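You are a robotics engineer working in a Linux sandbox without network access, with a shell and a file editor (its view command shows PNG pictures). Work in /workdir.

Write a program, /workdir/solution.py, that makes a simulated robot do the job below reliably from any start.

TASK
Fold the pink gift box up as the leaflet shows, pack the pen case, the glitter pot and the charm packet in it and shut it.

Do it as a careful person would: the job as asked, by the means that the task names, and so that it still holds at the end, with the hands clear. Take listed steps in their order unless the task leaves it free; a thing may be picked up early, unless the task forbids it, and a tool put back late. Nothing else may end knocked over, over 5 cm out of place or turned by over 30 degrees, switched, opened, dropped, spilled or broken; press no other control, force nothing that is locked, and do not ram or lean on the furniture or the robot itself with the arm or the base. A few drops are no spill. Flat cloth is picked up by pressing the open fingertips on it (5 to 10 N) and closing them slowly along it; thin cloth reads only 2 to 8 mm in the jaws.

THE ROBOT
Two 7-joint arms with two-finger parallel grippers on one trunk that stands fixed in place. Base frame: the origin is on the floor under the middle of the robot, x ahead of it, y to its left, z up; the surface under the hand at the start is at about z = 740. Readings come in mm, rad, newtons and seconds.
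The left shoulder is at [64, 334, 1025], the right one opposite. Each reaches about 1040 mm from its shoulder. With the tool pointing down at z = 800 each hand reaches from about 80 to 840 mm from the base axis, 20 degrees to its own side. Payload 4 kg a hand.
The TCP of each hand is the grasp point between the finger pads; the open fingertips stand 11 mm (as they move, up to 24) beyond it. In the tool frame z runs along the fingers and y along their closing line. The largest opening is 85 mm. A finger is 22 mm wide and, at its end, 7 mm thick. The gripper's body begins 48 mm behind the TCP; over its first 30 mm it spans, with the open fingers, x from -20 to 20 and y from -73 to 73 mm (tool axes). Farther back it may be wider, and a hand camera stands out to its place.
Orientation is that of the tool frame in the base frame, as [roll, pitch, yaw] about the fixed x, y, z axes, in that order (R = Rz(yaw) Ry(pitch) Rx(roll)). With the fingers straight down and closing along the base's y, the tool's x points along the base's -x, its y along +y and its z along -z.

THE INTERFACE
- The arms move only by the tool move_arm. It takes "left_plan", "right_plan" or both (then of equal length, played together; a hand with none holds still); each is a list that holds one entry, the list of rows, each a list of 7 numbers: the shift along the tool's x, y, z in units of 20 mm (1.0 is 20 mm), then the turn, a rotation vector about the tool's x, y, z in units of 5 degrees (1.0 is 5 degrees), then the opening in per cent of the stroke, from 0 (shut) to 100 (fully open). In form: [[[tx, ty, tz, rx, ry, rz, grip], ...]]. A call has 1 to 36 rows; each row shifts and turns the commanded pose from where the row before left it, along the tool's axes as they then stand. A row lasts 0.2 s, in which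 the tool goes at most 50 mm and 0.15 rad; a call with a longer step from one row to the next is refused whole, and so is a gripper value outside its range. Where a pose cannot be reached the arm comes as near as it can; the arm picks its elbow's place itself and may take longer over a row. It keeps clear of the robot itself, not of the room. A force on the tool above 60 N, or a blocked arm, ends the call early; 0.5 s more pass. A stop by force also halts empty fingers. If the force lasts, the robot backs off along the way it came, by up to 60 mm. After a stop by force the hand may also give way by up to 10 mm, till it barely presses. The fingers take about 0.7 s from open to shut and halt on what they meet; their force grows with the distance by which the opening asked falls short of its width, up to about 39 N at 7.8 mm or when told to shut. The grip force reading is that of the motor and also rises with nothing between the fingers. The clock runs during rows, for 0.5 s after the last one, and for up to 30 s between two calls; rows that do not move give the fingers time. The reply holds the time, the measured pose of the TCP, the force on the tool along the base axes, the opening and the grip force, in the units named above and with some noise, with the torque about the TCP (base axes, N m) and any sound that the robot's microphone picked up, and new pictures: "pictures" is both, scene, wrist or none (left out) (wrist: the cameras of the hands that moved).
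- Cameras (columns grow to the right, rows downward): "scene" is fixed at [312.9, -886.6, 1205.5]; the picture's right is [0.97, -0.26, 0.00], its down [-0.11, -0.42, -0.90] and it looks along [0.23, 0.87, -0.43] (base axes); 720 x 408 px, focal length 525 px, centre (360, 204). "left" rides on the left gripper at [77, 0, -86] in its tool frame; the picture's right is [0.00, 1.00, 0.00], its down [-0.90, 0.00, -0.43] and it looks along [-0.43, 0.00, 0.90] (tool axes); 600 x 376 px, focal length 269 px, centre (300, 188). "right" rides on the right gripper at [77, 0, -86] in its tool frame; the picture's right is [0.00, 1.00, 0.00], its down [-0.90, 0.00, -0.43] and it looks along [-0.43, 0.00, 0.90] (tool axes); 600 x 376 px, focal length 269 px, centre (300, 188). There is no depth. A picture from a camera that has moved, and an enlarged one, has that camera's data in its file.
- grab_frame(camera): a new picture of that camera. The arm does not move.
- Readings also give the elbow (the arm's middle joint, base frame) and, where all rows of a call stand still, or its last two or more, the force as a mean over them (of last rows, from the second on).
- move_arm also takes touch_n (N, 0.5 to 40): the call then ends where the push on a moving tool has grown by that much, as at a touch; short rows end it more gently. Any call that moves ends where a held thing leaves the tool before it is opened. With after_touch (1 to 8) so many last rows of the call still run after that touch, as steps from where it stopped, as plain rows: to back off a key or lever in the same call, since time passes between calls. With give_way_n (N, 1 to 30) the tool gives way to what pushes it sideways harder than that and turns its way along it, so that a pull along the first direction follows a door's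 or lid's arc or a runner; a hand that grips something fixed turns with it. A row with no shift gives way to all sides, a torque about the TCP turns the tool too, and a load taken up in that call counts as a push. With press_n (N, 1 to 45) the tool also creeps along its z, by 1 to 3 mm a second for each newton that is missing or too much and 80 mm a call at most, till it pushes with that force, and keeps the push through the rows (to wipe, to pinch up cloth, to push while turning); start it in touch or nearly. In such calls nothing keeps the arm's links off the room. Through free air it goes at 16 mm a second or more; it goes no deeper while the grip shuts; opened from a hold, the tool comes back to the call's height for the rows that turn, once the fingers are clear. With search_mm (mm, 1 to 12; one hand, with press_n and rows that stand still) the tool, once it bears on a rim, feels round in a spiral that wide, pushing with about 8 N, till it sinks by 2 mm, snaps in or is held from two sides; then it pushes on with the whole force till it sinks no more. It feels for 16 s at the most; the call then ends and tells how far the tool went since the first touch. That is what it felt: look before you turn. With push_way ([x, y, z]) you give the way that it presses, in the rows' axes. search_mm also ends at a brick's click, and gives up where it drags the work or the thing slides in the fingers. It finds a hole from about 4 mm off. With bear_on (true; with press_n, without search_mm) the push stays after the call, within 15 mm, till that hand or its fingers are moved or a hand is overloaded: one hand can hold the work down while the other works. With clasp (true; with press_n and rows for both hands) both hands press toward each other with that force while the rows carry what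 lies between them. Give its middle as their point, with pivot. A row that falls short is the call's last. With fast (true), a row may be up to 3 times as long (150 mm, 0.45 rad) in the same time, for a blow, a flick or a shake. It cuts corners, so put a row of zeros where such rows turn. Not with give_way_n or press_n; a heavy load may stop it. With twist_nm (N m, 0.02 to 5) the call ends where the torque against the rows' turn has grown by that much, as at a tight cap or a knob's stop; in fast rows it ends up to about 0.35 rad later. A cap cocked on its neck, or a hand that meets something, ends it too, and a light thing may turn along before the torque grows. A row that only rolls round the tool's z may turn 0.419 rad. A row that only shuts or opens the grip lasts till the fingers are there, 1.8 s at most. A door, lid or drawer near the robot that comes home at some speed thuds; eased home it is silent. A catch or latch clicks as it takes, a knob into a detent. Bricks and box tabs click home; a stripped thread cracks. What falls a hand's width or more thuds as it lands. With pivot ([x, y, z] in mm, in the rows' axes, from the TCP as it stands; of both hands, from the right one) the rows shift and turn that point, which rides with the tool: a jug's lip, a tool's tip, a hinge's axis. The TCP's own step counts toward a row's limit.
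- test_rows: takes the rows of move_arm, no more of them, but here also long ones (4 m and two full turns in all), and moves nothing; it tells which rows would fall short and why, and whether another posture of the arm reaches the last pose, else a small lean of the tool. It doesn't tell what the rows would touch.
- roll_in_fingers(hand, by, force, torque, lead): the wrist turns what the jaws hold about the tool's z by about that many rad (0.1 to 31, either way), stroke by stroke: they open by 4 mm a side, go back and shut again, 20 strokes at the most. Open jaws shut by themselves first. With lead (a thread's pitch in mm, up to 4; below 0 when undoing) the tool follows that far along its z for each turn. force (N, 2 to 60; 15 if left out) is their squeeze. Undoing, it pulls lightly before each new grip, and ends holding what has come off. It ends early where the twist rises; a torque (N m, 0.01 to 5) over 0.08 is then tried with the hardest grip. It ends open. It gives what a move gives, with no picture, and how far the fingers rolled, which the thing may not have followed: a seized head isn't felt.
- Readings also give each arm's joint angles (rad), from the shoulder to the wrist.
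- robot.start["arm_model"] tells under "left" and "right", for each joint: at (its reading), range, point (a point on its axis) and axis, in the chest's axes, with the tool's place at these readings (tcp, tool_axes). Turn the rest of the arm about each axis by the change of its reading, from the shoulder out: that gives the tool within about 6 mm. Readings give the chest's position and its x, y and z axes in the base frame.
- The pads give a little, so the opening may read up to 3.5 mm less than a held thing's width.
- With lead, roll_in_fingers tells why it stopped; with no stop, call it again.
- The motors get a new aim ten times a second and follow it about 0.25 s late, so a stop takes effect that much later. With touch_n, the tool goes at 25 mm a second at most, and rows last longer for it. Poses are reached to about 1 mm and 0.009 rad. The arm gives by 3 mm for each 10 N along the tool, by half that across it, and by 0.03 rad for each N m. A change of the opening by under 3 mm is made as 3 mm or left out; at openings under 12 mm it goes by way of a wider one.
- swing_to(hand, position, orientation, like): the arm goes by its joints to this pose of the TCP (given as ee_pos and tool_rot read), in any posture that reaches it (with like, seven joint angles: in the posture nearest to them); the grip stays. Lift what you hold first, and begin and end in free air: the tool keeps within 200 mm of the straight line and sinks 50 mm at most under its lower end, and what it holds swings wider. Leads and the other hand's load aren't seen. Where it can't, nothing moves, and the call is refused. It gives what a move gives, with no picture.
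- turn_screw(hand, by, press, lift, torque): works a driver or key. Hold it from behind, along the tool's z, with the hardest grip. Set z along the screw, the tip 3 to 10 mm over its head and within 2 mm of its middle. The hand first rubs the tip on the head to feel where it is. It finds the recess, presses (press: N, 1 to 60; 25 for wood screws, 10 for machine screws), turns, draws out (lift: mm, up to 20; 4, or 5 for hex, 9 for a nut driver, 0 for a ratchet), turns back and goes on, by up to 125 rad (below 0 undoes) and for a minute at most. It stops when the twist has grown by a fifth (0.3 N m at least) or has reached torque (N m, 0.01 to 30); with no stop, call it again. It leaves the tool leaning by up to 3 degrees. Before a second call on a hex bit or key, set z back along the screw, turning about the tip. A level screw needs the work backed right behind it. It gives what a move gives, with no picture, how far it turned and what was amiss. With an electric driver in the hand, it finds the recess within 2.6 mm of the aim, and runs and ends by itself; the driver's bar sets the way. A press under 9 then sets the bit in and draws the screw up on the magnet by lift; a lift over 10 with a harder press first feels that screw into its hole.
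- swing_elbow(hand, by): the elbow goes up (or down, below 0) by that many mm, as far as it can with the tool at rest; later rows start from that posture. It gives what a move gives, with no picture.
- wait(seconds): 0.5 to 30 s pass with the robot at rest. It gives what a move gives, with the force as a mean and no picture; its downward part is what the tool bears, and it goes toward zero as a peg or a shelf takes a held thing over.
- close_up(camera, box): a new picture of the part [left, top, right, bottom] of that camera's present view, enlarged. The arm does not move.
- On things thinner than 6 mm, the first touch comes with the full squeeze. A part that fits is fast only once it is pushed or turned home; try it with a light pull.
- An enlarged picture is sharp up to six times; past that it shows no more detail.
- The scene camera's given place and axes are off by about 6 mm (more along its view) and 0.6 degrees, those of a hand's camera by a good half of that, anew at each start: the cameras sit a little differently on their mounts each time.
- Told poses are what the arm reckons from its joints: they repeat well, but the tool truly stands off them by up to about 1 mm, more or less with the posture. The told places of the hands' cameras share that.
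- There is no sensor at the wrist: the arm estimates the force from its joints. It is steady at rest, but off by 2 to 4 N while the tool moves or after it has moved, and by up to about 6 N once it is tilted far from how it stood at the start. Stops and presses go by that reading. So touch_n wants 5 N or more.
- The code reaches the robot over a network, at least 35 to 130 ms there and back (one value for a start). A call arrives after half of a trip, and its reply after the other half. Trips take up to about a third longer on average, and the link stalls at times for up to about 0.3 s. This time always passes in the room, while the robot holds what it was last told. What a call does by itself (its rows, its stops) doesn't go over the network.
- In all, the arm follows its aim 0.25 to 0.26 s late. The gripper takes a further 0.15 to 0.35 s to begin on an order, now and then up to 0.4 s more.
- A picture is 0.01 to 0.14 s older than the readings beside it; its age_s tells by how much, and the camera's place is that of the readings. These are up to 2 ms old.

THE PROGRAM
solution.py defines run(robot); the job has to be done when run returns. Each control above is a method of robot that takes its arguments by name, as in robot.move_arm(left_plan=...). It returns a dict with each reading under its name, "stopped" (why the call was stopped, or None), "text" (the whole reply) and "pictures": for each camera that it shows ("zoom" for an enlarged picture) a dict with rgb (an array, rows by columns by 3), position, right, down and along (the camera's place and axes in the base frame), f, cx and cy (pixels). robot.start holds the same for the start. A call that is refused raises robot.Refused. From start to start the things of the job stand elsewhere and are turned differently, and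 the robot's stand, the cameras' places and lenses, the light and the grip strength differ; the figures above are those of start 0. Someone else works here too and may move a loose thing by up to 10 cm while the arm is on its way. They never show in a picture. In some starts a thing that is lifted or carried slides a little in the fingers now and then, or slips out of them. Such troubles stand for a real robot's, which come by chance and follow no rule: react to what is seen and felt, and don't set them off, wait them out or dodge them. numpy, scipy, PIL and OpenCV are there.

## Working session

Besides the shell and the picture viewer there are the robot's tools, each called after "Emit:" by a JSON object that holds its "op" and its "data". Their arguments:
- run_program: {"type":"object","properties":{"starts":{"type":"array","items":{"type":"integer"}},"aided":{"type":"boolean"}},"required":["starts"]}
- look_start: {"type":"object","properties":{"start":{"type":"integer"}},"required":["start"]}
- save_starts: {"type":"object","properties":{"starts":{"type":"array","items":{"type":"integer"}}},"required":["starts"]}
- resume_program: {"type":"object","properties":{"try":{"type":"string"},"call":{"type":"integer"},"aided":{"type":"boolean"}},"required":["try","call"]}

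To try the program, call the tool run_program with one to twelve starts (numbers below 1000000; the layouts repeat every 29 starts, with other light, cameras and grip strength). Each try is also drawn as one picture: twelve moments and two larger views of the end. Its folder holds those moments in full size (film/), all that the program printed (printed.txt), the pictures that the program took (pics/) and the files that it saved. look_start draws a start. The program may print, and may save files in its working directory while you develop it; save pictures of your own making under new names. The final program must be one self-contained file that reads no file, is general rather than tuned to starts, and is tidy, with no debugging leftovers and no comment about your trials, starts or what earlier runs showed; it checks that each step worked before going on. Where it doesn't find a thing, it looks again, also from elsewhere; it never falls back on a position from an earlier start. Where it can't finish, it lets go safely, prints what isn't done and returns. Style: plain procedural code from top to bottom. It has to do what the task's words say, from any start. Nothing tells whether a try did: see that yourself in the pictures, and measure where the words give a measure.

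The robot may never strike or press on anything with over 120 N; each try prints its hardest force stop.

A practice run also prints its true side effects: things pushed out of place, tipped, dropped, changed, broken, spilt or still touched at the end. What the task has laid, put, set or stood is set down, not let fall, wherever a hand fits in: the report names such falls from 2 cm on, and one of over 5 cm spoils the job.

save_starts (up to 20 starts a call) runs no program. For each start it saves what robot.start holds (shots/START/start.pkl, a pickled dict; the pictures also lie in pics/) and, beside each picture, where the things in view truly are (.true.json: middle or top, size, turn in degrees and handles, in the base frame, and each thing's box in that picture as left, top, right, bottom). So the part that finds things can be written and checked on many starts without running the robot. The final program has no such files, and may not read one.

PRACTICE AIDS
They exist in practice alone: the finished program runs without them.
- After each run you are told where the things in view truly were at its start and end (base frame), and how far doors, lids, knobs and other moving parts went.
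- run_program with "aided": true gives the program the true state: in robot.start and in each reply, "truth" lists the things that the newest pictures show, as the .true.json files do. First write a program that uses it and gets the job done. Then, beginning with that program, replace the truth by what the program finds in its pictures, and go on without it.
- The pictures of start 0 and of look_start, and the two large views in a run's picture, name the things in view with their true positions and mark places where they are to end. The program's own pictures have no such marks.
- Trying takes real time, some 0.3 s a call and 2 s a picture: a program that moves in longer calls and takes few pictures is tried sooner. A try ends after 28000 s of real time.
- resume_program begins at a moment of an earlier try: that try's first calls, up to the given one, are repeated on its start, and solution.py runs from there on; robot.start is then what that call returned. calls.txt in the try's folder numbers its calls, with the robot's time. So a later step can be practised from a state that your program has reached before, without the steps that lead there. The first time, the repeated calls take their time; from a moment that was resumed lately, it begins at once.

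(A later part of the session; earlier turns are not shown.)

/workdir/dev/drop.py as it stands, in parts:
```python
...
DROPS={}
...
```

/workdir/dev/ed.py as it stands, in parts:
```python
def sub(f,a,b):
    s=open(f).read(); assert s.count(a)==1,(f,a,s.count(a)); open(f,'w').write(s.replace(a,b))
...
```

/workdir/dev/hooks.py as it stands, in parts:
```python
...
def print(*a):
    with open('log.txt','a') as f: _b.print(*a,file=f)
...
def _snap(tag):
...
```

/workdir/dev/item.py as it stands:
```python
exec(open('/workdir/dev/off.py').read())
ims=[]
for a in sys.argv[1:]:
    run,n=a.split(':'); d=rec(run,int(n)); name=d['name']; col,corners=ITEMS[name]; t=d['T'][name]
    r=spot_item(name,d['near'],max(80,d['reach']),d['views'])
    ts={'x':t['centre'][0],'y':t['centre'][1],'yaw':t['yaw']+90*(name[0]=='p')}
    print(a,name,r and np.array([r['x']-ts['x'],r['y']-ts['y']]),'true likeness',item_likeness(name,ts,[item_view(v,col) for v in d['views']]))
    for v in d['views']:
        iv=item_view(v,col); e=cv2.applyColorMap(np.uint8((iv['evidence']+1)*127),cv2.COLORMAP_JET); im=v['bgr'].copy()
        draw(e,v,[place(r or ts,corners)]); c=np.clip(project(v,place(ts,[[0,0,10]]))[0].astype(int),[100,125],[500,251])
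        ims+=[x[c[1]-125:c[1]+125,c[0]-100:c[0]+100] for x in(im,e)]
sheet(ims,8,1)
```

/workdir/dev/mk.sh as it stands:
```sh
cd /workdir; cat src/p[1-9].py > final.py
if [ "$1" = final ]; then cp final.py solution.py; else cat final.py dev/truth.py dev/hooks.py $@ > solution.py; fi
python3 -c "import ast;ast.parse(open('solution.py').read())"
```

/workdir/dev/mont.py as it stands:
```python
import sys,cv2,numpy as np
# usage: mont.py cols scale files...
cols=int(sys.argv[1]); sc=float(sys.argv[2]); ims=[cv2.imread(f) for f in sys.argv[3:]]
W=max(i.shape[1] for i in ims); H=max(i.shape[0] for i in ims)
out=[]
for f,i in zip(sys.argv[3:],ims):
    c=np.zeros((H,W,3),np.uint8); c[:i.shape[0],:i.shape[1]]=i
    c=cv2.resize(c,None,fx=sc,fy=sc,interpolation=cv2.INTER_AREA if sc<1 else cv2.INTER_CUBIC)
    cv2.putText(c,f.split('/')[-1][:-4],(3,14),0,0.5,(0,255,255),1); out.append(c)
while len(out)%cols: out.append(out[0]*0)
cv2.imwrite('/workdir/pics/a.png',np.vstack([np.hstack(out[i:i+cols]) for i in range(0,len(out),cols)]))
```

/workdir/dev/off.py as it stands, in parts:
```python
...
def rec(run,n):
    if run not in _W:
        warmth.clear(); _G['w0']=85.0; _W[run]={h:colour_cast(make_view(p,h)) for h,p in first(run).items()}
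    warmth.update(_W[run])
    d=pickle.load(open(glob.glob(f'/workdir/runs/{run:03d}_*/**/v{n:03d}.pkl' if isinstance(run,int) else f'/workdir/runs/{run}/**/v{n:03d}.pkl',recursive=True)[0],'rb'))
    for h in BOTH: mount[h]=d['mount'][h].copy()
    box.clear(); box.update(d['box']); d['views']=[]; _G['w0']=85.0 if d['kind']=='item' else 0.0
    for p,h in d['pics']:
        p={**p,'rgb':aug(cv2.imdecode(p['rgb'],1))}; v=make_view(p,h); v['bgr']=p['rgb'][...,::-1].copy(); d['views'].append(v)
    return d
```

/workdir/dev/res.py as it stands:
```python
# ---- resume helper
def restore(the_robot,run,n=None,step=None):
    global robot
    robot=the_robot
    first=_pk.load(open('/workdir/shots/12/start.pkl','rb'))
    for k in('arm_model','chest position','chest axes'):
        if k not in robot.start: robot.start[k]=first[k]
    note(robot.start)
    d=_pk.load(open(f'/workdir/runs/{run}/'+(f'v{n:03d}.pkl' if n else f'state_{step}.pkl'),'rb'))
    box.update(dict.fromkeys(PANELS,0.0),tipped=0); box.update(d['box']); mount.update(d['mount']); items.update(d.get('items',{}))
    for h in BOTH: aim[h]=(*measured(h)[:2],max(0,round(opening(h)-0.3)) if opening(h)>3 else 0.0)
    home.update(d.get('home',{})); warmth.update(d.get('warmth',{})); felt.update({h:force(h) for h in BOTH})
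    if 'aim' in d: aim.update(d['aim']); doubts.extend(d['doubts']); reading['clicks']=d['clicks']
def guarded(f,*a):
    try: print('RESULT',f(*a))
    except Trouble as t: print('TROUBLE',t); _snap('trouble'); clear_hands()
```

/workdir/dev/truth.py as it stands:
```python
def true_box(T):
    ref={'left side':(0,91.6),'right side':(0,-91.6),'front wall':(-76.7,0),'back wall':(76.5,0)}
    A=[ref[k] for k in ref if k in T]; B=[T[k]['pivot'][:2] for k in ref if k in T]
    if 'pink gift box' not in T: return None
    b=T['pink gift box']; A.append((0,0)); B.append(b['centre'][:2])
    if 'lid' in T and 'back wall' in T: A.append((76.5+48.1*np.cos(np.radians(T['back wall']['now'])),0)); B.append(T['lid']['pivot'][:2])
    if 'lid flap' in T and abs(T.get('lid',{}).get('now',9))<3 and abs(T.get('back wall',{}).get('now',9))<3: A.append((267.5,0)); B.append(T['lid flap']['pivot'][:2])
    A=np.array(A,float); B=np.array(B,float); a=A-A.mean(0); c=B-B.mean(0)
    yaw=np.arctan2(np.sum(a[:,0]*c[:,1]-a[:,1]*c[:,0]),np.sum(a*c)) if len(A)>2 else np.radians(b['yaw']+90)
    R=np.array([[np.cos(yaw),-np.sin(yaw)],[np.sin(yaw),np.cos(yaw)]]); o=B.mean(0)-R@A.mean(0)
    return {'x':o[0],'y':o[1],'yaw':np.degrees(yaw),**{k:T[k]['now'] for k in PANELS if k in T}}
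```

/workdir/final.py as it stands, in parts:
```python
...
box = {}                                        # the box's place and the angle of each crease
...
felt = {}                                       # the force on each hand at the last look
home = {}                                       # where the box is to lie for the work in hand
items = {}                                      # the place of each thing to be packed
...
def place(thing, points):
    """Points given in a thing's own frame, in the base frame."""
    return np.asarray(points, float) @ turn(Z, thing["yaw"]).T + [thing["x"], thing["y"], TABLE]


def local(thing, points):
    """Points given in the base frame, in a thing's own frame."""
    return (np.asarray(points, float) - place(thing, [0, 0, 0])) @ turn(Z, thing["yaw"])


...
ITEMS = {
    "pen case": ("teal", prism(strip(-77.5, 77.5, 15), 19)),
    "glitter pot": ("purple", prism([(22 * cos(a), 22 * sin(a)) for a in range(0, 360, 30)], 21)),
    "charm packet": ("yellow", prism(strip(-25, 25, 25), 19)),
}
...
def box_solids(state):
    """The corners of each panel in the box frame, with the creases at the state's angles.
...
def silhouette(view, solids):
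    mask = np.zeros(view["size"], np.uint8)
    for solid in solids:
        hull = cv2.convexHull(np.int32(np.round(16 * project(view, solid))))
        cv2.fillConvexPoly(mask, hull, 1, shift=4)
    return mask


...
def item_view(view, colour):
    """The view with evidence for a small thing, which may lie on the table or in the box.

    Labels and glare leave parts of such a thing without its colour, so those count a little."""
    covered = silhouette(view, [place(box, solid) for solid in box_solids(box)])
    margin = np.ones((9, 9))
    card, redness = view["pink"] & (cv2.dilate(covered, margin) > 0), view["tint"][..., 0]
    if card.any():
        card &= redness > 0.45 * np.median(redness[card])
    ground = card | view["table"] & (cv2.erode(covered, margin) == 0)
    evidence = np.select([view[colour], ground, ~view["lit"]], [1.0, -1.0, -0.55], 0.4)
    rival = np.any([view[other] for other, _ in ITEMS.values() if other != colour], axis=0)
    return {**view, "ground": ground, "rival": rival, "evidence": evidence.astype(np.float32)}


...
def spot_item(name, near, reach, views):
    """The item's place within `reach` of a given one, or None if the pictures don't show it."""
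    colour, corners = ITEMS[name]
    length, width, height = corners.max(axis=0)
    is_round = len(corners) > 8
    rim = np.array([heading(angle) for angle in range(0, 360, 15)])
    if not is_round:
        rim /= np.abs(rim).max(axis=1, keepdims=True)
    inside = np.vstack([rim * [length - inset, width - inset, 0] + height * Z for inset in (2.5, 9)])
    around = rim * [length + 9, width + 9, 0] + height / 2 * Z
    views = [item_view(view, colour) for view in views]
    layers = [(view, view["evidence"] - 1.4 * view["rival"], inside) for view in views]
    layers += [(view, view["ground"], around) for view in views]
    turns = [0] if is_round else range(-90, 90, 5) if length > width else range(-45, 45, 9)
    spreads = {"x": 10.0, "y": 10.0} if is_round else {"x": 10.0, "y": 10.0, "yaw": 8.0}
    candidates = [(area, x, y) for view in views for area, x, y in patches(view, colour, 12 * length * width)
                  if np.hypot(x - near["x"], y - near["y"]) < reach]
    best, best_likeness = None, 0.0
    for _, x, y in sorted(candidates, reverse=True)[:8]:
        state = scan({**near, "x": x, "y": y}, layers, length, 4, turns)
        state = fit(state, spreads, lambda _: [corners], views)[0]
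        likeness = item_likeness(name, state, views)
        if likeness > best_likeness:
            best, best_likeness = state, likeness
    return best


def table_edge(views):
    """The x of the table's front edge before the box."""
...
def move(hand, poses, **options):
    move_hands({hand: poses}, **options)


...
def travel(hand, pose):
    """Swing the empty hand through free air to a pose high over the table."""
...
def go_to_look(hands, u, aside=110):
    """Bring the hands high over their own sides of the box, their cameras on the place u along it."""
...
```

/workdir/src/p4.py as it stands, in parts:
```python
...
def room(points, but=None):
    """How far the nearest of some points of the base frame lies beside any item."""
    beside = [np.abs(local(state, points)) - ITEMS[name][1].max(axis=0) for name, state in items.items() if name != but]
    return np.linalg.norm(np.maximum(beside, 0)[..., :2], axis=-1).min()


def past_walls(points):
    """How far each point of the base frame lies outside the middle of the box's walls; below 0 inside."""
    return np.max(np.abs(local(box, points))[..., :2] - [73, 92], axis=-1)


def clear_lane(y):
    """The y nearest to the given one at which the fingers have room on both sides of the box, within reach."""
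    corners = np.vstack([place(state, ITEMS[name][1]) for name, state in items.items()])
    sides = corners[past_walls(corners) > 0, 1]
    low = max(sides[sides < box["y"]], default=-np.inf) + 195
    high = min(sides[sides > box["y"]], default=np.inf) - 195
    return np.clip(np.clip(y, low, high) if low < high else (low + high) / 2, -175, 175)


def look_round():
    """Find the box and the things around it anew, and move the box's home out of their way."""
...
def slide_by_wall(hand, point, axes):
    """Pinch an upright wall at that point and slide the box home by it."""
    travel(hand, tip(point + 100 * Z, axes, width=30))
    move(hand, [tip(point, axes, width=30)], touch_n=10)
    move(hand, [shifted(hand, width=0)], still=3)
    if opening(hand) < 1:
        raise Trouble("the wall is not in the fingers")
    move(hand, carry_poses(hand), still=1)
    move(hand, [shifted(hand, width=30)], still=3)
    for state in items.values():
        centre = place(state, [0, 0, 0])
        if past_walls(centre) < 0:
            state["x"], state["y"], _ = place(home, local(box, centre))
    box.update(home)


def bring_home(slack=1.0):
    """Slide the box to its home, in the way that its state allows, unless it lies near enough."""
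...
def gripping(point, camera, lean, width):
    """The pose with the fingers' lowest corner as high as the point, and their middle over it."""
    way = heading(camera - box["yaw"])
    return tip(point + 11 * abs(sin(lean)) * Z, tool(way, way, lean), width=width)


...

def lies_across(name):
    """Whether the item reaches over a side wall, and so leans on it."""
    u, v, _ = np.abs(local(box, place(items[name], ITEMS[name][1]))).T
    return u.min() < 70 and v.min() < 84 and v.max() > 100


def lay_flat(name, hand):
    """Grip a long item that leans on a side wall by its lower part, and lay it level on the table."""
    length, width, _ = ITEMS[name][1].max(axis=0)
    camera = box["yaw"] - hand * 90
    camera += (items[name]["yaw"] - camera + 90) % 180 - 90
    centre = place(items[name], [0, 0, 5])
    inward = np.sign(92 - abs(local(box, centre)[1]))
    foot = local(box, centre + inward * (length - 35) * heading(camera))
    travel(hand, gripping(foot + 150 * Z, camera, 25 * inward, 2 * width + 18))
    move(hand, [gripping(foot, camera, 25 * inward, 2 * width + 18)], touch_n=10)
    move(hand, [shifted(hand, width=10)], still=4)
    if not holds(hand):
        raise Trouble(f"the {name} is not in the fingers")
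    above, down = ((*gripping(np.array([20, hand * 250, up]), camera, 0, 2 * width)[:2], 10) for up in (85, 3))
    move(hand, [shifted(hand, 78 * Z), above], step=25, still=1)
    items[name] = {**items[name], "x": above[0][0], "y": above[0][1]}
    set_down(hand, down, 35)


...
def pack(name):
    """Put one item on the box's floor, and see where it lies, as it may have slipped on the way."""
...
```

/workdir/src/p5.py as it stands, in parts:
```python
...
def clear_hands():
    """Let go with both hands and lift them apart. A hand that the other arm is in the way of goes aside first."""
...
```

View /workdir/pics/a.png

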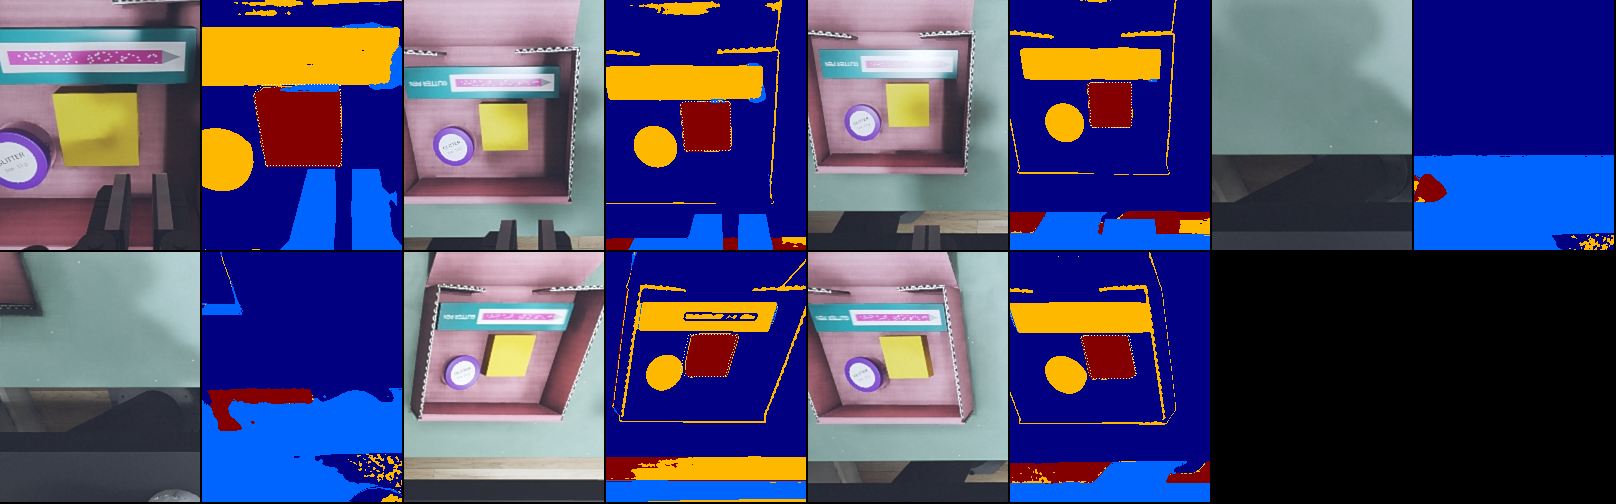

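View /workdir/pics/b.png

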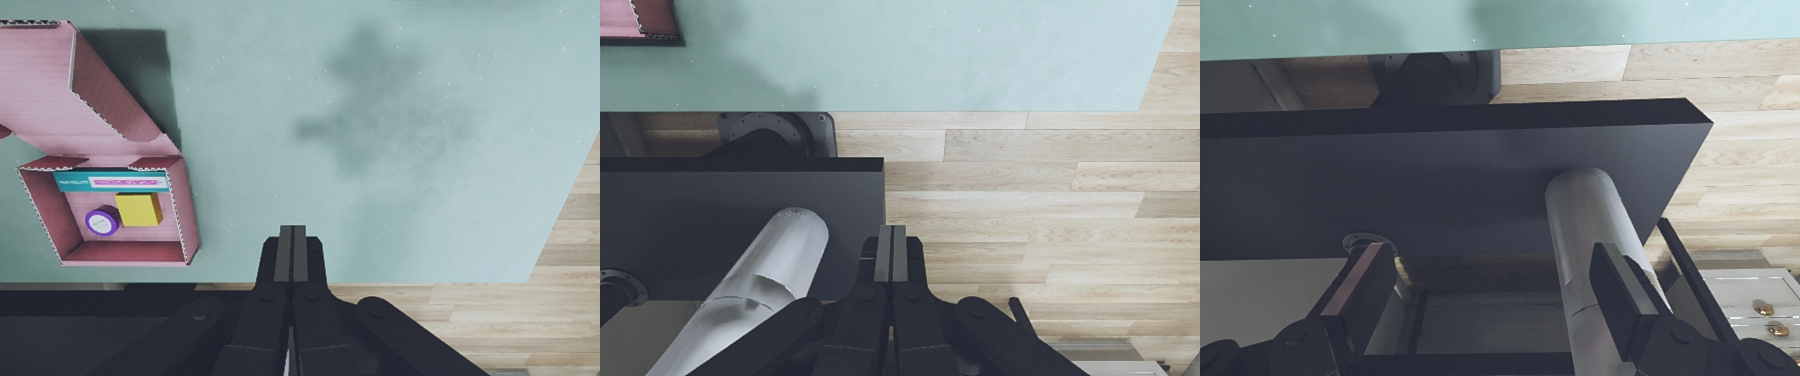

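```bash
cd /workdir; sed -n 70,96p runs/081_start234/log.txt | cut -c1-170; echo; sed -n 64,110p runs/081_start238/log.txt | cut -c1-170; python3 dev/mont.py 4 1 runs/081_start234/s03.png runs/081_start238/s01.png runs/081_start238/s02.png runs/081_start238/s03.png; cat dev/dry.py; cat dev/arms.py
```

```text
  v39 t=804 n=2 ok (406,-166,-0.3) err [-19.    0.5   0. ] LLW=97/93
== crease the lid's flap t=803.7 []
  v40 t=821 n=1 ok (407,-166,-0.4) err [-18.7   1.1  -0.1]
   bite -> 9.8
  v41 t=862 n=1 ok (407,-166,-0.5) err [-18.7   1.2  -0.2] LF=57/54
  v42 t=870 n=2 ok (407,-166,-0.5) err [-18.6   0.3   0. ]
== set the box upright t=869.5 []
  v43 t=892 n=2 ok (404,-166,-0.6) err [-0.9  0.4 -0. ]
== pack the pen case t=891.9 ['pen case']
  v44 pen case (505,144,12) err -0.5 0.3 -0.3 z=749 tilt=0
   gripped pen case 29.7 lean 0
   s2 dropped t=922 1.0 -1.0 0 {'LLW': 93.1, 'BW': 42.3, 'LF': 53.8, 'RLW': 95.3, 'WT': 91.7, 'IW': 87.4} F [ 0. -1.  1.] [ 0.  2. -0.] w 10.3/0
DROPPED pen case -24 -> (array([33., 44., 41.]), 180, 22)
  v45 t=924 n=2 ok (404,-166,-0.8) err [-0.7  0.6 -0.2] RS=92/91
  v46 pen case (434,-118,-88) err -3.6 5.1 2.8 z=781 tilt=22
pack the pen case: not right yet
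LAY pen case [29. 49.  0.] -88 true (array([33., 44., 41.]), 180, 22)
pack the pen case: the left arm has no way there: it found no way there; nothing moved
   s3 trouble t=931 1.0 -1.0 0 {} F [ 1. -1. -1.] [-0.  2. -1.] w 48.4/0
  v47 t=949 n=2 ok (404,-166,-0.7) err [-0.7  0.5 -0.1] WT=81/92 RS=95/91
  v48 pen case (435,-120,-88) err -3.3 2.6 2.7 z=781 tilt=22
  v49 glitter pot (422,-398,0) err -0.7 0.9 2.0 z=750 tilt=0
  v50 charm packet (538,-402,3) err -0.4 1.6 1.0 z=749 tilt=0
   clear_lane -> -175.0
LAY pen case [30. 46.  0.] -88 true (array([33., 43., 41.]), 180, 22)
pack the pen case: the left arm has no way there: it found no way there; nothing moved
   s4 trouble t=968 1.0 -1.0 0 {} F [-0.  0. -0.] [-1.  2.  0.] w 48.4/0

  v36 t=803 n=1 ok (408,43,0.1) err [-17.9  -0.2   0.1] LF=58/54
  v37 t=811 n=2 ok (407,43,0.2) err [-18.3   0.    0.2]
== set the box upright t=811.3 []
  v38 t=834 n=2 ok (405,44,0.1) err [-1.   0.4  0.2]
== pack the pen case t=833.8 ['pen case']
  v39 pen case (572,338,46) err -0.9 0.4 0.3 z=749 tilt=0
   gripped pen case 29.2 lean 0
   s1 dropped t=869 1.0 -1.0 0 {'WT': 91.4, 'RLW': 94.3, 'BW': 42.2, 'LLW': 95.2, 'LF': 54.3} F [-0. -0. -0.] [0. 0. 1.] w 10.5/0
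DROPPED pen case -46 -> (array([33., 31., 39.]), -1, 20)
  v40 t=871 n=2 ok (404,44,-0.0) err [-2.3  0.4 -0. ]
  v41 pen case (434,80,-89) err -3.7 5.5 2.0 z=779 tilt=20
pack the pen case: not right yet
   TEXT right hand out of reach, approached as far as the arm can: row 3 (row 3: the arm would meet the other arm; short by 6.0 mm and 0.0 rad)
pack the pen case: a move ended early: out of reach
   s2 trouble t=888 10.0 -2.0 0 {'IW': 89.2} F [ 1.  0. -1.] [-2.  0.  0.] w 10.0/0 9.7/32
  v42 t=912 n=2 ok (414,43,-0.0) err [-0.6  0.4 -0. ] WT=88/90 IW=90/89
  v43 pen case (444,75,-89) err -2.9 0.7 1.9 z=778 tilt=20
  v44 glitter pot (466,-229,0) err -0.5 -1.1 28.0 z=750 tilt=0
  v45 charm packet NONE
   clear_lane -> -27.6
  v46 t=956 n=2 ok (427,-28,0.1) err [-0.5  0.1  0. ]
  v47 pen case (457,4,-89) err -2.7 1.1 2.0 z=778 tilt=20
  v48 glitter pot (467,-228,0) err -0.4 0.1 28.0 z=750 tilt=0
  v49 charm packet NONE
   clear_lane -> -62.3
LAY pen case [30. 32.  0.] -89 true (array([33., 31., 38.]), -1, 20)
   TEXT left hand out of reach, approached as far as the arm can: row 2 (row 2: the arm would meet the other arm; short by 13.0 mm and 0.0 rad)
pack the pen case: a move ended early: out of reach
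   s3 trouble t=984 1.0 0.0 0 {'WT': 88.7} F [-1. -0.  0.] [-1. -0.  1.] w 48.3/0
   TEXT right hand out of reach, approached as far as the arm can: row 1 (row 1: the arm would meet the other arm; short by 6.0 mm and 0.0 rad)
the right hand is not clear yet: a move ended early: out of reach
  v50 t=1005 n=2 ok (427,-28,0.1) err [-0.6  0.3  0.1]
  v51 pen case (457,4,-89) err -2.6 0.7 2.0 z=778 tilt=20
  v52 glitter pot (467,-228,0) err -0.2 0.4 28.0 z=750 tilt=0
  v53 charm packet NONE
   clear_lane -> -62.4
  v54 t=1046 n=2 ok (427,-63,0.2) err [-0.7  0.3  0.2]
  v55 pen case (457,-31,-89) err -2.0 1.4 2.2 z=778 tilt=20
  v56 glitter pot (467,-228,0) err -0.1 0.1 28.0 z=750 tilt=0
  v57 charm packet NONE
   clear_lane -> -79.7
LAY pen case [31. 32.  0.] -89 true (array([33., 30., 38.]), -1, 20)
   TEXT left hand out of reach, approached as far as the arm can: row 2 (row 2: the arm would meet the other arm; short by 36.0 mm and 0.0 rad)
pack the pen case: a move ended early: out of reach
   s4 trouble t=1072 0.0 -0.0 0 {'IW': 91.6} F [ 1.  0. -0.] [-1.  1.  0.] w 48.1/0
   TEXT right hand out of reach, approached as far as the arm can: row 1 (row 1: the arm would meet the other arm; short by 5.0 mm and 0.0 rad)
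the right hand is not clear yet: a move ended early: out of reach
# dry run: checks reach (wrist distance) and wrist roll for every commanded pose
import sys,pickle,json,numpy as np,traceback,inspect
src=''.join(open(f'/workdir/src/p{i}.py').read() for i in range(1,10) if __import__('os').path.exists(f'/workdir/src/p{i}.py'))
def dry(x0,y0,yaw,its,edge,tag):
    G={}; exec(src,G); st=pickle.load(open('/workdir/shots/12/start.pkl','rb'))
    Rot=G['Rotation']; worst={}; Q={1:np.array(st['left_joint angles']),-1:np.array(st['right_joint angles'])}
    lim=np.array(st['arm_model']['left']['range'])
    def where():
        n=[f.function for f in inspect.stack()[2:] if f.filename=='<string>' and f.function not in('move','move_hands','travel','rise','<listcomp>','attempt','run','<lambda>')]
        return '/'.join(n[::-1])
    def cloud(w):
        P=[]
        def bx(x,y,z): P.extend(np.stack(np.meshgrid(*[np.linspace(a,b,max(2,int((b-a)/9)+1)) for a,b in(x,y,z)]),-1).reshape(-1,3))
        bx((-11,11),(-12.6-w/2,12.6+w/2),(0,42)); bx((-18,18),(-35-w/3,35+w/3),(62,75)); bx((-18,18),(-61-w/7,61+w/7),(80,105)); bx((-53,-30),(-20,20),(105,143)); bx((65,95),(-22,22),(105,135))
        for z in range(110,340,12):
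            for a in range(0,360,20): P.append(np.array([np.cos(np.radians(a)),np.sin(np.radians(a)),0])*(38 if z<190 else 48)+[0,0,z])
        return np.array(P)*[1,1,-1]+[0,0,24]
    CL={}; from scipy.spatial import cKDTree
    def check(h,p,R,w):
        if np.linalg.norm(P[1][0]-P[-1][0])<330:
            c=[P[k][0]+CL.setdefault(round(P[k][2]),None if round(P[k][2]) in CL else cloud(P[k][2]))@P[k][1].T for k in(1,-1)]
            g=cKDTree(c[0]).query(c[1],distance_upper_bound=30)[0].min()
            if g<18: worst[(w,h,'gap')]=max(worst.get((w,h,'gap'),-1e9),-round(g))
        d=p-310*R[:,2]-np.array([64,h*334,1025]); r=np.linalg.norm(d)
        az=np.degrees(np.arctan2(R[1,0],R[0,0])-np.arctan2(-d[1],-d[0])); az=abs((az+180)%360-180)
        for k,bad,val in(('far',r>722,r),('near',r<280,-r),('roll',az<22,-az)):
            if bad and not w.startswith('survey/go_to_look'): worst[(w,h,k)]=max(worst.get((w,h,k),-1e9),round(val))
    CH={}
    def armgap(w):
        if not __import__('os').environ.get('ARMS') or np.linalg.norm(P[1][0]-P[-1][0])>400: return
        import arms
        g=[]
        for h in(1,-1):
            k=(h,P[h][0].round(0).tobytes(),P[h][1].round(2).tobytes())
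            if k not in CH: CH[k]=arms.pts(arms.chain(h,P[h])[0])
            g.append(CH[k])
        d=np.linalg.norm(g[0][:,None]-g[1][None],axis=2).min()
        if d<150: worst[(w,0,'arms')]=max(worst.get((w,0,'arms'),-1e9),-round(d))
    class R:
        start=st; Refused=KeyError; pose={h:G['measured'].__call__ for h in ()}
        def reply(s):
            r={'text':'heard: click','stopped':None,'t':0}
            for h,n in G['NAME'].items():
                p,A,w=P[h]; r[n+'_ee_pos']=p; r[n+'_tool_rot']=Rot.from_matrix(A).as_euler('xyz'); r[n+'_gripper_width']=s.width or w or 5
                r[n+'_contact_force']=[0,0,max(0,767-p[2])*2]
            return r
        width=0
        def move_arm(s,pictures=None,**k):
            w=where()
            for h,n in G['NAME'].items():
                for row in k.get(n+'_plan',[[]])[0]:
                    assert np.linalg.norm(row[:3])<=2.5 and np.linalg.norm(row[3:6])*5<8.59 and 0<=row[6]<=100,row
                    json.dumps(row); p,A,_=P[h]; P[h]=(p+A@row[:3]*20,A@Rot.from_rotvec(np.array(row[3:6])*5,degrees=True).as_matrix(),row[6]*.85); check(h,*P[h][:2],w)
            C[0]+=1; armgap(w); return s.reply()
        def swing_to(s,hand,position,orientation,like):
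            h=1 if hand=='left' else -1; P[h]=(np.array(position),Rot.from_euler('xyz',orientation).as_matrix(),P[h][2]); check(h,*P[h][:2],where()+'~'); armgap(where()+'~'); C[0]+=1; return s.reply()
        def wait(s,seconds): return s.reply()
    C=[0]; rob=R()
    P={h:(np.array(st[n+'_ee_pos']),Rot.from_euler('xyz',st[n+'_tool_rot']).as_matrix(),85) for h,n in G['NAME'].items()}
    
    G.update(take_views=lambda hs:[0]*len(hs),make_view=lambda *a:0,colour_cast=lambda v:0,scan_box=lambda *a:G['box'].update(x=x0,y=y0,yaw=yaw),locate_box=lambda v:True,scan_creases=lambda *a:0,fit_box=lambda *a,**k:True,table_edge=lambda v:edge)
    def spot(name,near,reach,views):
        if reach==60: return None
        if reach<200: rob.width=2*G['ITEMS'][name][1][:,1].max(); return dict(near)
        return dict(near) if name in G['items'] else dict(zip(('x','y','yaw'),its[name]))
    G['spot_item']=spot; G['felt'].update({1:np.zeros(3),-1:np.zeros(3)}); real=G['posture']; G['posture']=lambda h,p: (np.zeros(7),0) if inspect.stack()[1].function=='travel' else real(h,p)
    G['run'](rob); print(tag,(x0,y0,yaw),'calls',C[0],{f'{w}:{h}:{k}':abs(v) for (w,h,k),v in worst.items()})
if __name__=='__main__':
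    for s in map(int,sys.argv[1:]):
        T={e['name']:e for c in('scene','left','right') for e in json.load(open(f'/workdir/shots/{s}/pics/000_{c}.true.json'))['things']}
        dy=float(__import__('os').environ.get('DY',0))
        for e in T.values():
            if 'centre' in e: e['centre'][1]+=dy
        b=T['pink gift box']; x0,y0=b['centre'][:2]
        dry(x0,y0,b['yaw']+90,{n:(*T[n]['centre'][:2],T[n]['yaw']+(90 if n=='pen case' else 0)) for n in('pen case','glitter pot','charm packet')},x0-(254 if x0>560 else 240),s)
# arm-to-arm clearance of a pair of poses, by own IK
import pickle,numpy as np
src=''.join(open(f'/workdir/src/p{i}.py').read() for i in range(1,6)); exec(src)
class R: start=pickle.load(open('/workdir/shots/12/start.pkl','rb'))
robot=R
def chain(hand,pose):
    q,c=posture(hand,pose); m=robot.start['arm_model'][NAME[hand]]
    P=np.array(m['point']+[m['tcp']],float); A=np.array(m['axis'],float)
    for i in range(6,-1,-1):
        B=Rotation.from_rotvec(A[i]*(q[i]-m['at'][i])).as_matrix(); P[i+1:]=(P[i+1:]-P[i])@B.T+P[i]
    return P+robot.start['chest position'],c
def pts(P): return np.vstack([np.linspace(P[a],P[b],25) for a,b in((1,3),(3,5),(5,6))])
def gap(pl,pr):
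    (L,c1),(Rr,c2)=chain(1,pl),chain(-1,pr); d=np.linalg.norm(pts(L)[:,None]-pts(Rr)[None],axis=2)
    i,j=np.unravel_index(d.argmin(),d.shape); return round(d.min()),int(i),int(j),round(max(c1,c2),2)
if __name__=='__main__':
    for x in (365,405):
      for y in (0,-80,-150,-166,-220,-260):
        box.update(x=x,y=y,yaw=0); hand=1; out=[]
        for lean,v,side in((0,0,.4),(10,0,.4),(15,0,.4),(20,0,.4),(15,20,.4),(15,0,.7)):
            holder=against([104,0,CARD],-Z,tool(-hand*V,U-side*hand*V,34))
            out.append(gap(finger_at(np.array([76.5,v*hand,0]),-U,tool(U,hand*V,lean),138*cos(91),138*sin(91)),holder))
        print(x,y,out)
```

View /workdir/pics/a.png

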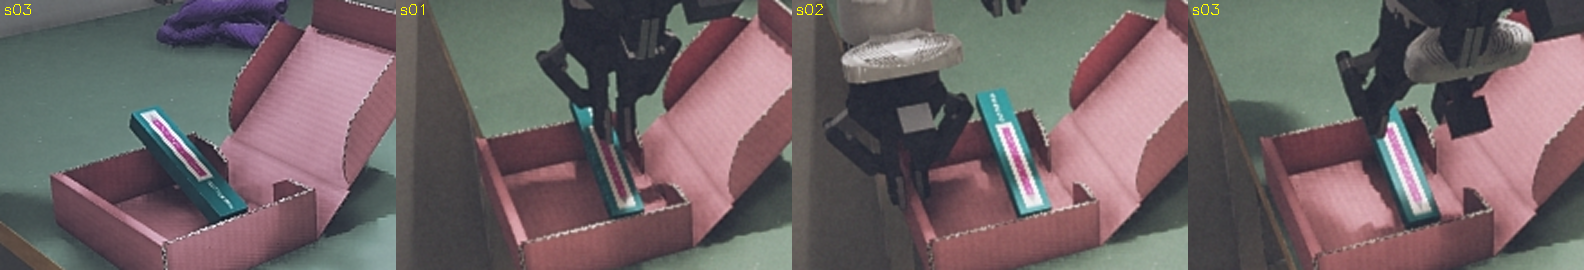

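```bash
cd /workdir; cat dev/ed.py; python3 - <<'E'
exec(open('/workdir/dev/ed.py').read())
sub(p4,'''    """Pinch an upright wall at that point and slide the box home by it."""
''','''    """Pinch an upright wall at that point and slide the box home by it."""
    go_to_look([-hand], 0, 200)
''')
sub(p4,'''    corners = np.vstack([place(state, ITEMS[name][1]) for name, state in items.items()])
    sides = corners[past_walls(corners) > 0, 1]
''','''    sides = np.array([corner[1] for name, state in items.items() for corner in place(state, ITEMS[name][1])
                      if past_walls(corner) > 0 and not lies_across(name)])
''')
lies='''def lies_across(name):
    """Whether the item reaches over a side wall, and so leans on it."""
    u, v, _ = np.abs(local(box, place(items[name], ITEMS[name][1]))).T
    return u.min() < 70 and v.min() < 84 and v.max() > 100


'''
sub(p4,lies,'')
sub(p4,'def clear_lane(y):',lies+'def clear_lane(y):')
sub(p4,'''    travel(hand, gripping(foot + 150 * Z, camera, 25 * inward, 2 * width + 18))
    move(hand, [gripping(foot, camera, 25 * inward, 2 * width + 18)], touch_n=10)
''','''    lean, level = (0, -22) if inward > 0 else (-25, 0)
    travel(hand, gripping(foot + 150 * Z, camera, lean, 2 * width + 18))
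    move(hand, [gripping(foot, camera, lean, 2 * width + 18)], touch_n=10)
''')
sub(p4,'''    above, down = ((*gripping(np.array([20, hand * 250, up]), camera, 0, 2 * width)[:2], 10) for up in (85, 3))
''','''    v = hand * (215 - 40 * inward)
    u = max(range(20, 141, 30), key=lambda u: min(room(place(box, [u, v, 0] + np.outer(range(-120, 121, 20), V)), name), 45))
    above, down = ((*gripping(np.array([u, v, up]), camera, level, 2 * width)[:2], 10) for up in (85, 3))
''')
E
grep -n "item_view\|table_edge\|edge" src/*.py | grep -v "edges\|edge\[" | cut -c1-170
```

```text
def sub(f,a,b):
    s=open(f).read(); assert s.count(a)==1,(f,a,s.count(a)); open(f,'w').write(s.replace(a,b))
def block(f,start,end,new):
    s=open(f).read(); a=s.index(start); b=s.index(end,a+1) if end else len(s); open(f,'w').write(s[:a]+new+s[b:])
p1,p2,p3,p4,p5=[f'/workdir/src/p{i}.py' for i in range(1,6)]
src/p2.py:95:            edge = corners[j] - corners[i]
src/p2.py:96:            count = min(int(np.linalg.norm(edge) / 3 + 0.5), 100)
src/p2.py:112:    """Seek the picture's edge within `reach` pixels of each outline point.
src/p2.py:134:    # The edge lies where the colour has changed halfway.
src/p2.py:235:def item_view(view, colour):
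src/p2.py:286:    views = [item_view(view, colour) for view in views]
src/p2.py:303:def table_edge(views):
src/p2.py:304:    """The x of the table's front edge before the box."""
src/p2.py:311:        raise Trouble("the table's edge is not to be seen")
src/p4.py:166:    """Push the fingertips on a flat panel's edge hard enough to lift it by friction; gives the overlap."""
src/p4.py:181:    """Lift a panel by its edge, bend it to `top` and keep it there, so that the crease takes a set."""
src/p4.py:246:    """Lift the front wall by the inner wall's edge till it stands and the inner wall points inward."""
src/p4.py:262:    # The fingers start anew well below the edge, so that they cannot slip off it.
src/p4.py:561:    """Feel whether a fallen item stands on its edge, and if so stroke its top away from the side wall, twice."""
src/p4.py:716:    """Fold the flap in and lower the lid, with the flap further in each time that its edge meets the wall's top."""
src/p5.py:36:    edge = table_edge(views)
src/p5.py:40:    home.update(x=max(min(445, farthest - 310), edge + 195), y=clear_lane(box["y"]), yaw=0.0)
src/p5.py:54:    home.update(x=max(home["x"], edge + 80))
```

```bash
cd /workdir; python3 - <<'E'
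exec(open('/workdir/dev/ed.py').read())
sub(p4,'''    v = hand * (215 - 40 * inward)
    u = max(range(20, 141, 30), key=lambda u: min(room(place(box, [u, v, 0] + np.outer(range(-120, 121, 20), V)), name), 45))
    above, down = ((*gripping(np.array([u, v, up]), camera, level, 2 * width)[:2], 10) for up in (85, 3))
''','''    lanes = [[(u, hand * v, 0) for v in range(135, 296, 20)] for u in range(20, 141, 30)]
    spot = np.mean(max(lanes, key=lambda lane: min(room(place(box, lane), name), 45)), axis=0) - 40 * hand * inward * V
    above, down = ((*gripping(spot + up * Z, camera, level, 2 * width)[:2], 10) for up in (85, 3))
''')
sub(p2,'def item_view(view, colour):','def item_view(view, name):')
sub(p2,'''    covered = silhouette(view, [place(box, solid) for solid in box_solids(box)])
    margin''','''    colour = ITEMS[name][0]
    covered = silhouette(view, [place(box, solid) for solid in box_solids(box)])
    others = silhouette(view, [place(state, ITEMS[other][1]) for other, state in items.items() if other != name])
    margin''')
sub(p2,'''    ground = card | view["table"] & (cv2.erode(covered, margin) == 0)
''','''    ground = card | view["table"] & (cv2.erode(covered, margin) == 0) | (others > 0) & ~view[colour]
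''')
sub(p2,'which may lie on the table or in the box.','which may lie on the table, or in the box beside the others.')
sub(p2,'[item_view(view, colour) for view in views]','[item_view(view, name) for view in views]')
sub(p2,'''if np.hypot(x - near["x"], y - near["y"]) < reach]''','''if np.hypot(x - near["x"], y - near["y"]) < reach and x > worktop["edge"]]''')
sub(p1,'''home = {} ''','''worktop = {}                                    # the x of the table's front edge
home = {} ''')
sub(p5,'    edge = table_edge(views)\n','    edge = worktop["edge"] = table_edge(views)\n')
E
cat dev/reg.py; grep -n table_edge runs/081_start232/log.txt
```

```text
# vision regression over recorded pictures: reg.py box|item runs...
exec(open('/workdir/dev/off.py').read())
import os
from multiprocessing import Pool
kind=sys.argv[1]
def one(dd):
    M=None; E=[]; bad=[]; run=os.path.basename(dd); tag=run[1:3]+'/'+run[9:]
    for f in sorted(glob.glob(dd+'/v*.pkl')):
        raw=pickle.load(open(f,'rb')); n=int(f[-7:-4])
        if raw['kind']!=kind and not raw.get('calibrate'): continue
        if kind=='item' and (n>60): continue
        d=rec(run,n); T=d['T']
        if M is not None:
            for h in BOTH: mount[h][:]=M[h]
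        if d['kind']=='item':
            t=T.get(d['name'])
            if not t or t['tilt']>3 or not d['views']: continue
            c=np.array([t['centre']]); px=[project(v,c)[0] for v in d['views']]
            seen=any(20<p[0]<580 and 15<p[1]<250 for p in px); moved=np.hypot(c[0,0]-d['near']['x'],c[0,1]-d['near']['y'])>12 and d['reach']<100
            r=spot_item(d['name'],d['near'],d['reach'],d['views'])
            if r:
                e=np.array([r['x']-c[0,0],r['y']-c[0,1],0 if d['name'][0]=='g' else (r['yaw']-t['yaw']+45)%90-45])
                if np.abs(e).max()>4: bad.append(f"{tag}:{n}{d['name'][0]}{'M'*int(moved)}={e.round().astype(int).tolist()}".replace(' ',''))
                else: E.append(e)
            elif seen and not moved: bad.append(f"{tag}:{n}{d['name'][0]}")
            continue
        tb=true_box(T)
        if d['calibrate'] and M is not None: continue
        if not d['calibrate'] and(abs(box['yaw']-tb['yaw'])>5 or np.hypot(box['x']-tb['x'],box['y']-tb['y'])>12 or abs(tb.get('lid',0)-box.get('lid',0))>15): continue
        ok=fit_box(d['views'],d['calibrate'])
        if d['calibrate']: M={h:mount[h].copy() for h in BOTH}
        if kind=='box':
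            if ok: E.append([box[k]-tb[k] for k in('x','y','yaw')])
            else: bad.append(f'{tag}:{n}')
    return E,bad
with Pool(2) as p: R=p.map(one,[d for r in sys.argv[2:] for d in sorted(glob.glob(f'/workdir/runs/{r}*'))],1)
E=np.array(sum((r[0] for r in R),[])); np.set_printoptions(precision=2)
print(kind,len(E),'mean',E.mean(0),'rms',np.sqrt((E**2).mean(0)),'p99',np.percentile(abs(E),99,axis=0),'bad',' '.join(sum((r[1] for r in R),[])))
4:   table_edge -> 247.6
```

```bash
cd /workdir; python3 - <<'E'
exec(open('/workdir/dev/ed.py').read())
sub(p2,'x > worktop["edge"]]','x > worktop["edge"] + 15]')
sub('/workdir/dev/off.py',"    box.clear(); box.update(d['box']);","""    import re as _re
    m=_re.search(r'table_edge -> ([\\d.]+)',open(f'/workdir/runs/{run}/log.txt').read()); worktop['edge']=float(m[1]) if m else 200.
    items.clear(); items.update({k:{'x':t['centre'][0],'y':t['centre'][1],'yaw':t['yaw']+90*(k[0]=='p')} for k,t in d['T'].items() if k in ITEMS})
    box.clear(); box.update(d['box']);""")
s=open('/workdir/dev/item.py').read().replace('item_view(v,col)','item_view(v,name)'); open('/workdir/dev/item.py','w').write(s)
sub('/workdir/dev/res.py',"    home.update(d.get('home',{}));","    worktop['edge']=240.; home.update(d.get('home',{}));")
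E
python3 dev/item.py 081_start232:49 081_start232:50 081_start232:52 081_start232:54 081_start232:60 081_start232:74
cat > dev/x9.py <<'E'
def run(r):
    restore(r,'070_start93',step='crease_one_wing_of_the_lid')
    DROPS.update({'pen case':[-35]})
    def go():
        for name,n in (('pen case',3),):
            for k in range(n):
                try:
                    if k==1: home['x']+=22; bring_home()
                    ok=pack(name); print('PACK',ok)
                    if ok: break
                except Trouble as t: print('T',t); clear_hands(); look_round()
    guarded(go); _snap('end')
E
bash dev/mk.sh dev/res.py dev/drop.py dev/x9.py; (time python3 dev/reg.py item 081 077) 2>&1 | tail -5
```

```text
081_start232:49 charm packet [-0.3  0.3] true likeness 1.8736278978355347
081_start232:50 charm packet [0.5 0.7] true likeness 1.995993241645229
081_start232:52 charm packet [-1.   1.3] true likeness 1.8667030893519292
081_start232:54 charm packet None true likeness 0.0
081_start232:60 charm packet None true likeness 0.0
081_start232:74 charm packet None true likeness 1.9400782503847367
item 340 mean [-0.5   0.13  0.13] rms [1.16 1.04 0.48] p99 [3.21 2.36 1.37] bad 81/233:24p=[-35,-83,-1] 81/234:26c=[-1,11,-3] 81/235:60p 81/236:60p 81/241:42p=[1,7,4] 81/241:60p 81/243:58p 81/243:59g 81/243:60c 81/244:19p=[-36,-11,0] 81/244:51p 81/244:53c 77/204:24p=[-35,-82,0] 77/204:44p 77/205:8g=[-4,1,0] 77/206:4c 77/206:5c 77/206:28c 77/206:55p 77/206:56g 77/206:57c 77/208:46g 77/208:60p 77/209:57p 77/209:58g 77/209:59c 77/210:53p 77/210:54g 77/210:55c 77/211:53p 77/211:54g 77/211:55c 77/212:53p 77/212:54g 77/212:55c 77/213:24p 77/213:53p 77/213:54g 77/213:55c 77/214:53p 77/214:54g 77/214:55c 77/216:58p 77/216:59g 77/216:60c 77/217:53p 77/217:54g 77/217:55c

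real	2m58.298s
user	5m42.250s
sys	0m1.671s
```

Emit:
{"op": "resume_program", "data": {"try": "070_start93", "call": 217, "aided": true}}

```text
start 93: the program ran to its end; ended at 671 s after 72 calls; force stops 0; side effects: none; picture: runs/082_start93/film.png
truly, at the start (base frame, mm): pink gift box middle [594.0, 44.0, 741.0], turned -114.0 degrees; pen case middle [573.0, 338.0, 749.0], turned -44.0 degrees; pink gift box inside top [595.0, 43.0, 743.0], turned -114.0 degrees; glitter pot middle [467.0, -228.0, 750.0], turned -118.0 degrees; charm packet middle [594.0, -262.0, 749.0], turned -88.0 degrees; pink gift box left front ear middle [546.0, 191.0, 741.0], turned to -0.0 degrees (shut 90.0, open 0.0); pink gift box wall top middle [476.0, 95.0, 741.0], turned to -0.0 degrees (shut 90.0, open 0.0); pink gift box front wall middle [501.0, 84.0, 741.0], turned to -0.0 degrees (shut 90.0, open 0.0); pink gift box inner wall middle [451.0, 106.0, 741.0], turned to 0.0 degrees (shut 90.0, open 0.0); pink gift box left side middle [640.0, 150.0, 741.0], turned to 0.0 degrees (shut 90.0, open 0.0); pink gift box right front ear middle [453.0, -21.0, 741.0], turned to -0.0 degrees (shut 90.0, open 0.0); pink gift box left back ear middle [732.0, 110.0, 741.0], turned to 0.0 degrees (shut 90.0, open 0.0); pink gift box right side middle [547.0, -62.0, 741.0], turned to 0.0 degrees (shut 90.0, open 0.0); pink gift box back wall middle [686.0, 4.0, 741.0], turned to -0.0 degrees (shut 90.0, open 0.0); pink gift box right back ear middle [639.0, -102.0, 741.0], turned to 0.0 degrees (shut 90.0, open 0.0); pink gift box right lid wing middle [734.0, -132.0, 741.0], turned to 0.0 degrees (shut 90.0, open 0.0)
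truly, at the end (base frame, mm): pink gift box middle [449.0, 44.0, 741.0], turned -90.0 degrees; pen case middle [493.0, 46.0, 752.0], turned 0.0 degrees; pink gift box inside top [451.0, 44.0, 743.0], turned -90.0 degrees; glitter pot middle [467.0, -228.0, 750.0], turned -118.0 degrees; charm packet middle [594.0, -262.0, 749.0], turned -88.0 degrees; pink gift box wall top middle [375.0, 44.0, 789.0], turned to 90.9 degrees (shut 90.0, open 0.0); pink gift box left back ear middle [520.0, 108.0, 765.0], turned to 93.0 degrees (shut 90.0, open 0.0); pink gift box right back ear middle [521.0, -19.0, 765.0], turned to 93.4 degrees (shut 90.0, open 0.0); pink gift box left side middle [448.0, 135.0, 766.0], turned to 91.4 degrees (shut 90.0, open 0.0); pink gift box right side middle [449.0, -47.0, 766.0], turned to 91.5 degrees (shut 90.0, open 0.0); pink gift box inner wall middle [379.0, 44.0, 766.0], turned to 88.2 degrees (shut 90.0, open 0.0); pink gift box back wall middle [550.0, 45.0, 742.0], turned to 0.0 degrees (shut 90.0, open 0.0); pink gift box front wall middle [372.0, 44.0, 766.0], turned to 89.4 degrees (shut 90.0, open 0.0); pink gift box right front ear middle [376.0, -18.0, 765.0], turned to 89.6 degrees (shut 90.0, open 0.0); pink gift box lid middle [645.0, 45.0, 742.0], turned to -0.0 degrees (shut 90.0, open 0.0); pink gift box left lid wing middle [648.0, 150.0, 742.0], turned to 0.0 degrees (shut 90.0, open 0.0)
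truly, parts that move: pink gift box left front ear turns from 90 (shut) to 0 (open) degrees: -0 at the start, -0 to -0 on the way, -0 at the end; pink gift box wall top turns from 90 (shut) to 0 (open) degrees: -0 at the start, -0 to 92.4 on the way, 90.9 at the end; pink gift box front wall turns from 90 (shut) to 0 (open) degrees: -0 at the start, -0 to 89.5 on the way, 89.4 at the end; pink gift box inner wall turns from 90 (shut) to 0 (open) degrees: 0 at the start, 0 to 88.2 on the way, 88.2 at the end; pink gift box left side turns from 90 (shut) to 0 (open) degrees: 0 at the start, 0 to 91.4 on the way, 91.4 at the end; pink gift box right front ear turns from 90 (shut) to 0 (open) degrees: -0 at the start, -0 to 89.6 on the way, 89.6 at the end; pink gift box left back ear turns from 90 (shut) to 0 (open) degrees: 0 at the start, 0 to 93.1 on the way, 93 at the end; pink gift box right side turns from 90 (shut) to 0 (open) degrees: 0 at the start, 0 to 91.5 on the way, 91.5 at the end
```

```bash
cd /workdir; cut -c1-170 runs/082_start93/log.txt; python3 dev/mont.py 4 1 runs/082_start93/s0*.png; bash dev/mk.sh final; awk 'length>120' final.py; python3 dev/dry.py 2 6 9 2>&1 | cut -c1-400
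```

```text
  v1 pen case (572,336,46) err -0.5 -2.1 0.1 z=749 tilt=0
   gripped pen case 28.8 lean 0
   s1 dropped t=550 0.0 -1.0 0 {'RS': 91.5, 'LS': 91.4, 'WT': 92.4, 'RBE': 93.5, 'LBE': 93.1, 'IW': 86.7, 'FW': 89.4} F [ 2. -0.  1.] [1. 0. 0.] w 9.2/0
DROPPED pen case -35 -> (array([33., 27., 38.]), -1, 19)
  v2 t=552 n=2 ok (426,44,-0.3) err [-0.8 -0.3 -0.4] FW=90/89 WT=88/92 IW=90/87 LS=97/91 LFE=96/0 LBE=95/93 RS=92/92 RFE=97/90 RBE=98/94
  v3 pen case (459,73,-91) err -0.8 1.1 0.3 z=778 tilt=19
PACK False
  v4 t=589 n=2 ok (448,45,0.0) err [ 2.9  0.4 -0.2] FW=93/89 RS=96/92
  v5 pen case (482,76,-92) err -0.4 4.6 -1.0 z=778 tilt=19
  v6 glitter pot (465,-228,0) err -1.9 -0.5 28.0 z=750 tilt=0
  v7 charm packet NONE
   clear_lane -> 44.4
LAY pen case [33. 31.  0.] -92 true (array([34., 26., 38.]), -1, 19)
   s2 laid t=632 1.0 -1.0 0 {'RFE': 89.6} F [ 0. -0. -1.] [2. 1. 1.] w 39.2/0
LAID (array([ 21., 222.,   9.]), -3, 0)
  v8 t=634 n=2 ok (448,43,0.1) err [-0.3 -1.4 -0.1] FW=90/89
  v9 pen case (470,265,-93) err 0.6 -2.0 0.3 z=749 tilt=0
PACK False
  v10 pen case (470,265,-93) err 0.5 -1.9 0.4 z=749 tilt=0
   gripped pen case 28.8 lean 0
  v11 t=655 n=1 ok (449,45,-0.1) err [ 0.2  0.5 -0.3] WT=84/91
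  v12 t=668 n=2 ok (448,43,0.1) err [-0.4 -1.7 -0.1]
  v13 pen case (493,46,-90) err 0.3 -0.3 -0.2 z=752 tilt=0
PACK True
RESULT None
   s3 end t=668 1.0 1.0 0 {} F [1. 1. 0.] [ 1.  2. -0.] w 38.4/0
2 (547.0, -166.0, 30.0) calls 397 {'fold_box/survey/go_to_look:-1:roll': 10, 'fold_box/bring_home/slide_by_wall~:1:roll': 8, 'fold_box/bring_home/slide_by_wall:1:roll': 8, 'fold_box/fold_front/roll_inner_wall:1:gap': 14, 'shut_lid:1:gap': 17, 'shut_lid:-1:gap': 16}
6 (594.0, 44.0, -24.0) calls 395 {'fold_box/survey/go_to_look:-1:roll': 10, 'fold_box/fold_front/roll_inner_wall:-1:gap': 14, 'shut_lid:-1:gap': 17, 'shut_lid:1:gap': 16}
9 (450.0, 100.0, 36.0) calls 384 {'fold_box/survey/go_to_look:-1:roll': 10, 'fold_box/fold_front/roll_inner_wall:-1:gap': 14, 'shut_lid:-1:gap': 17, 'shut_lid:1:gap': 16}
```

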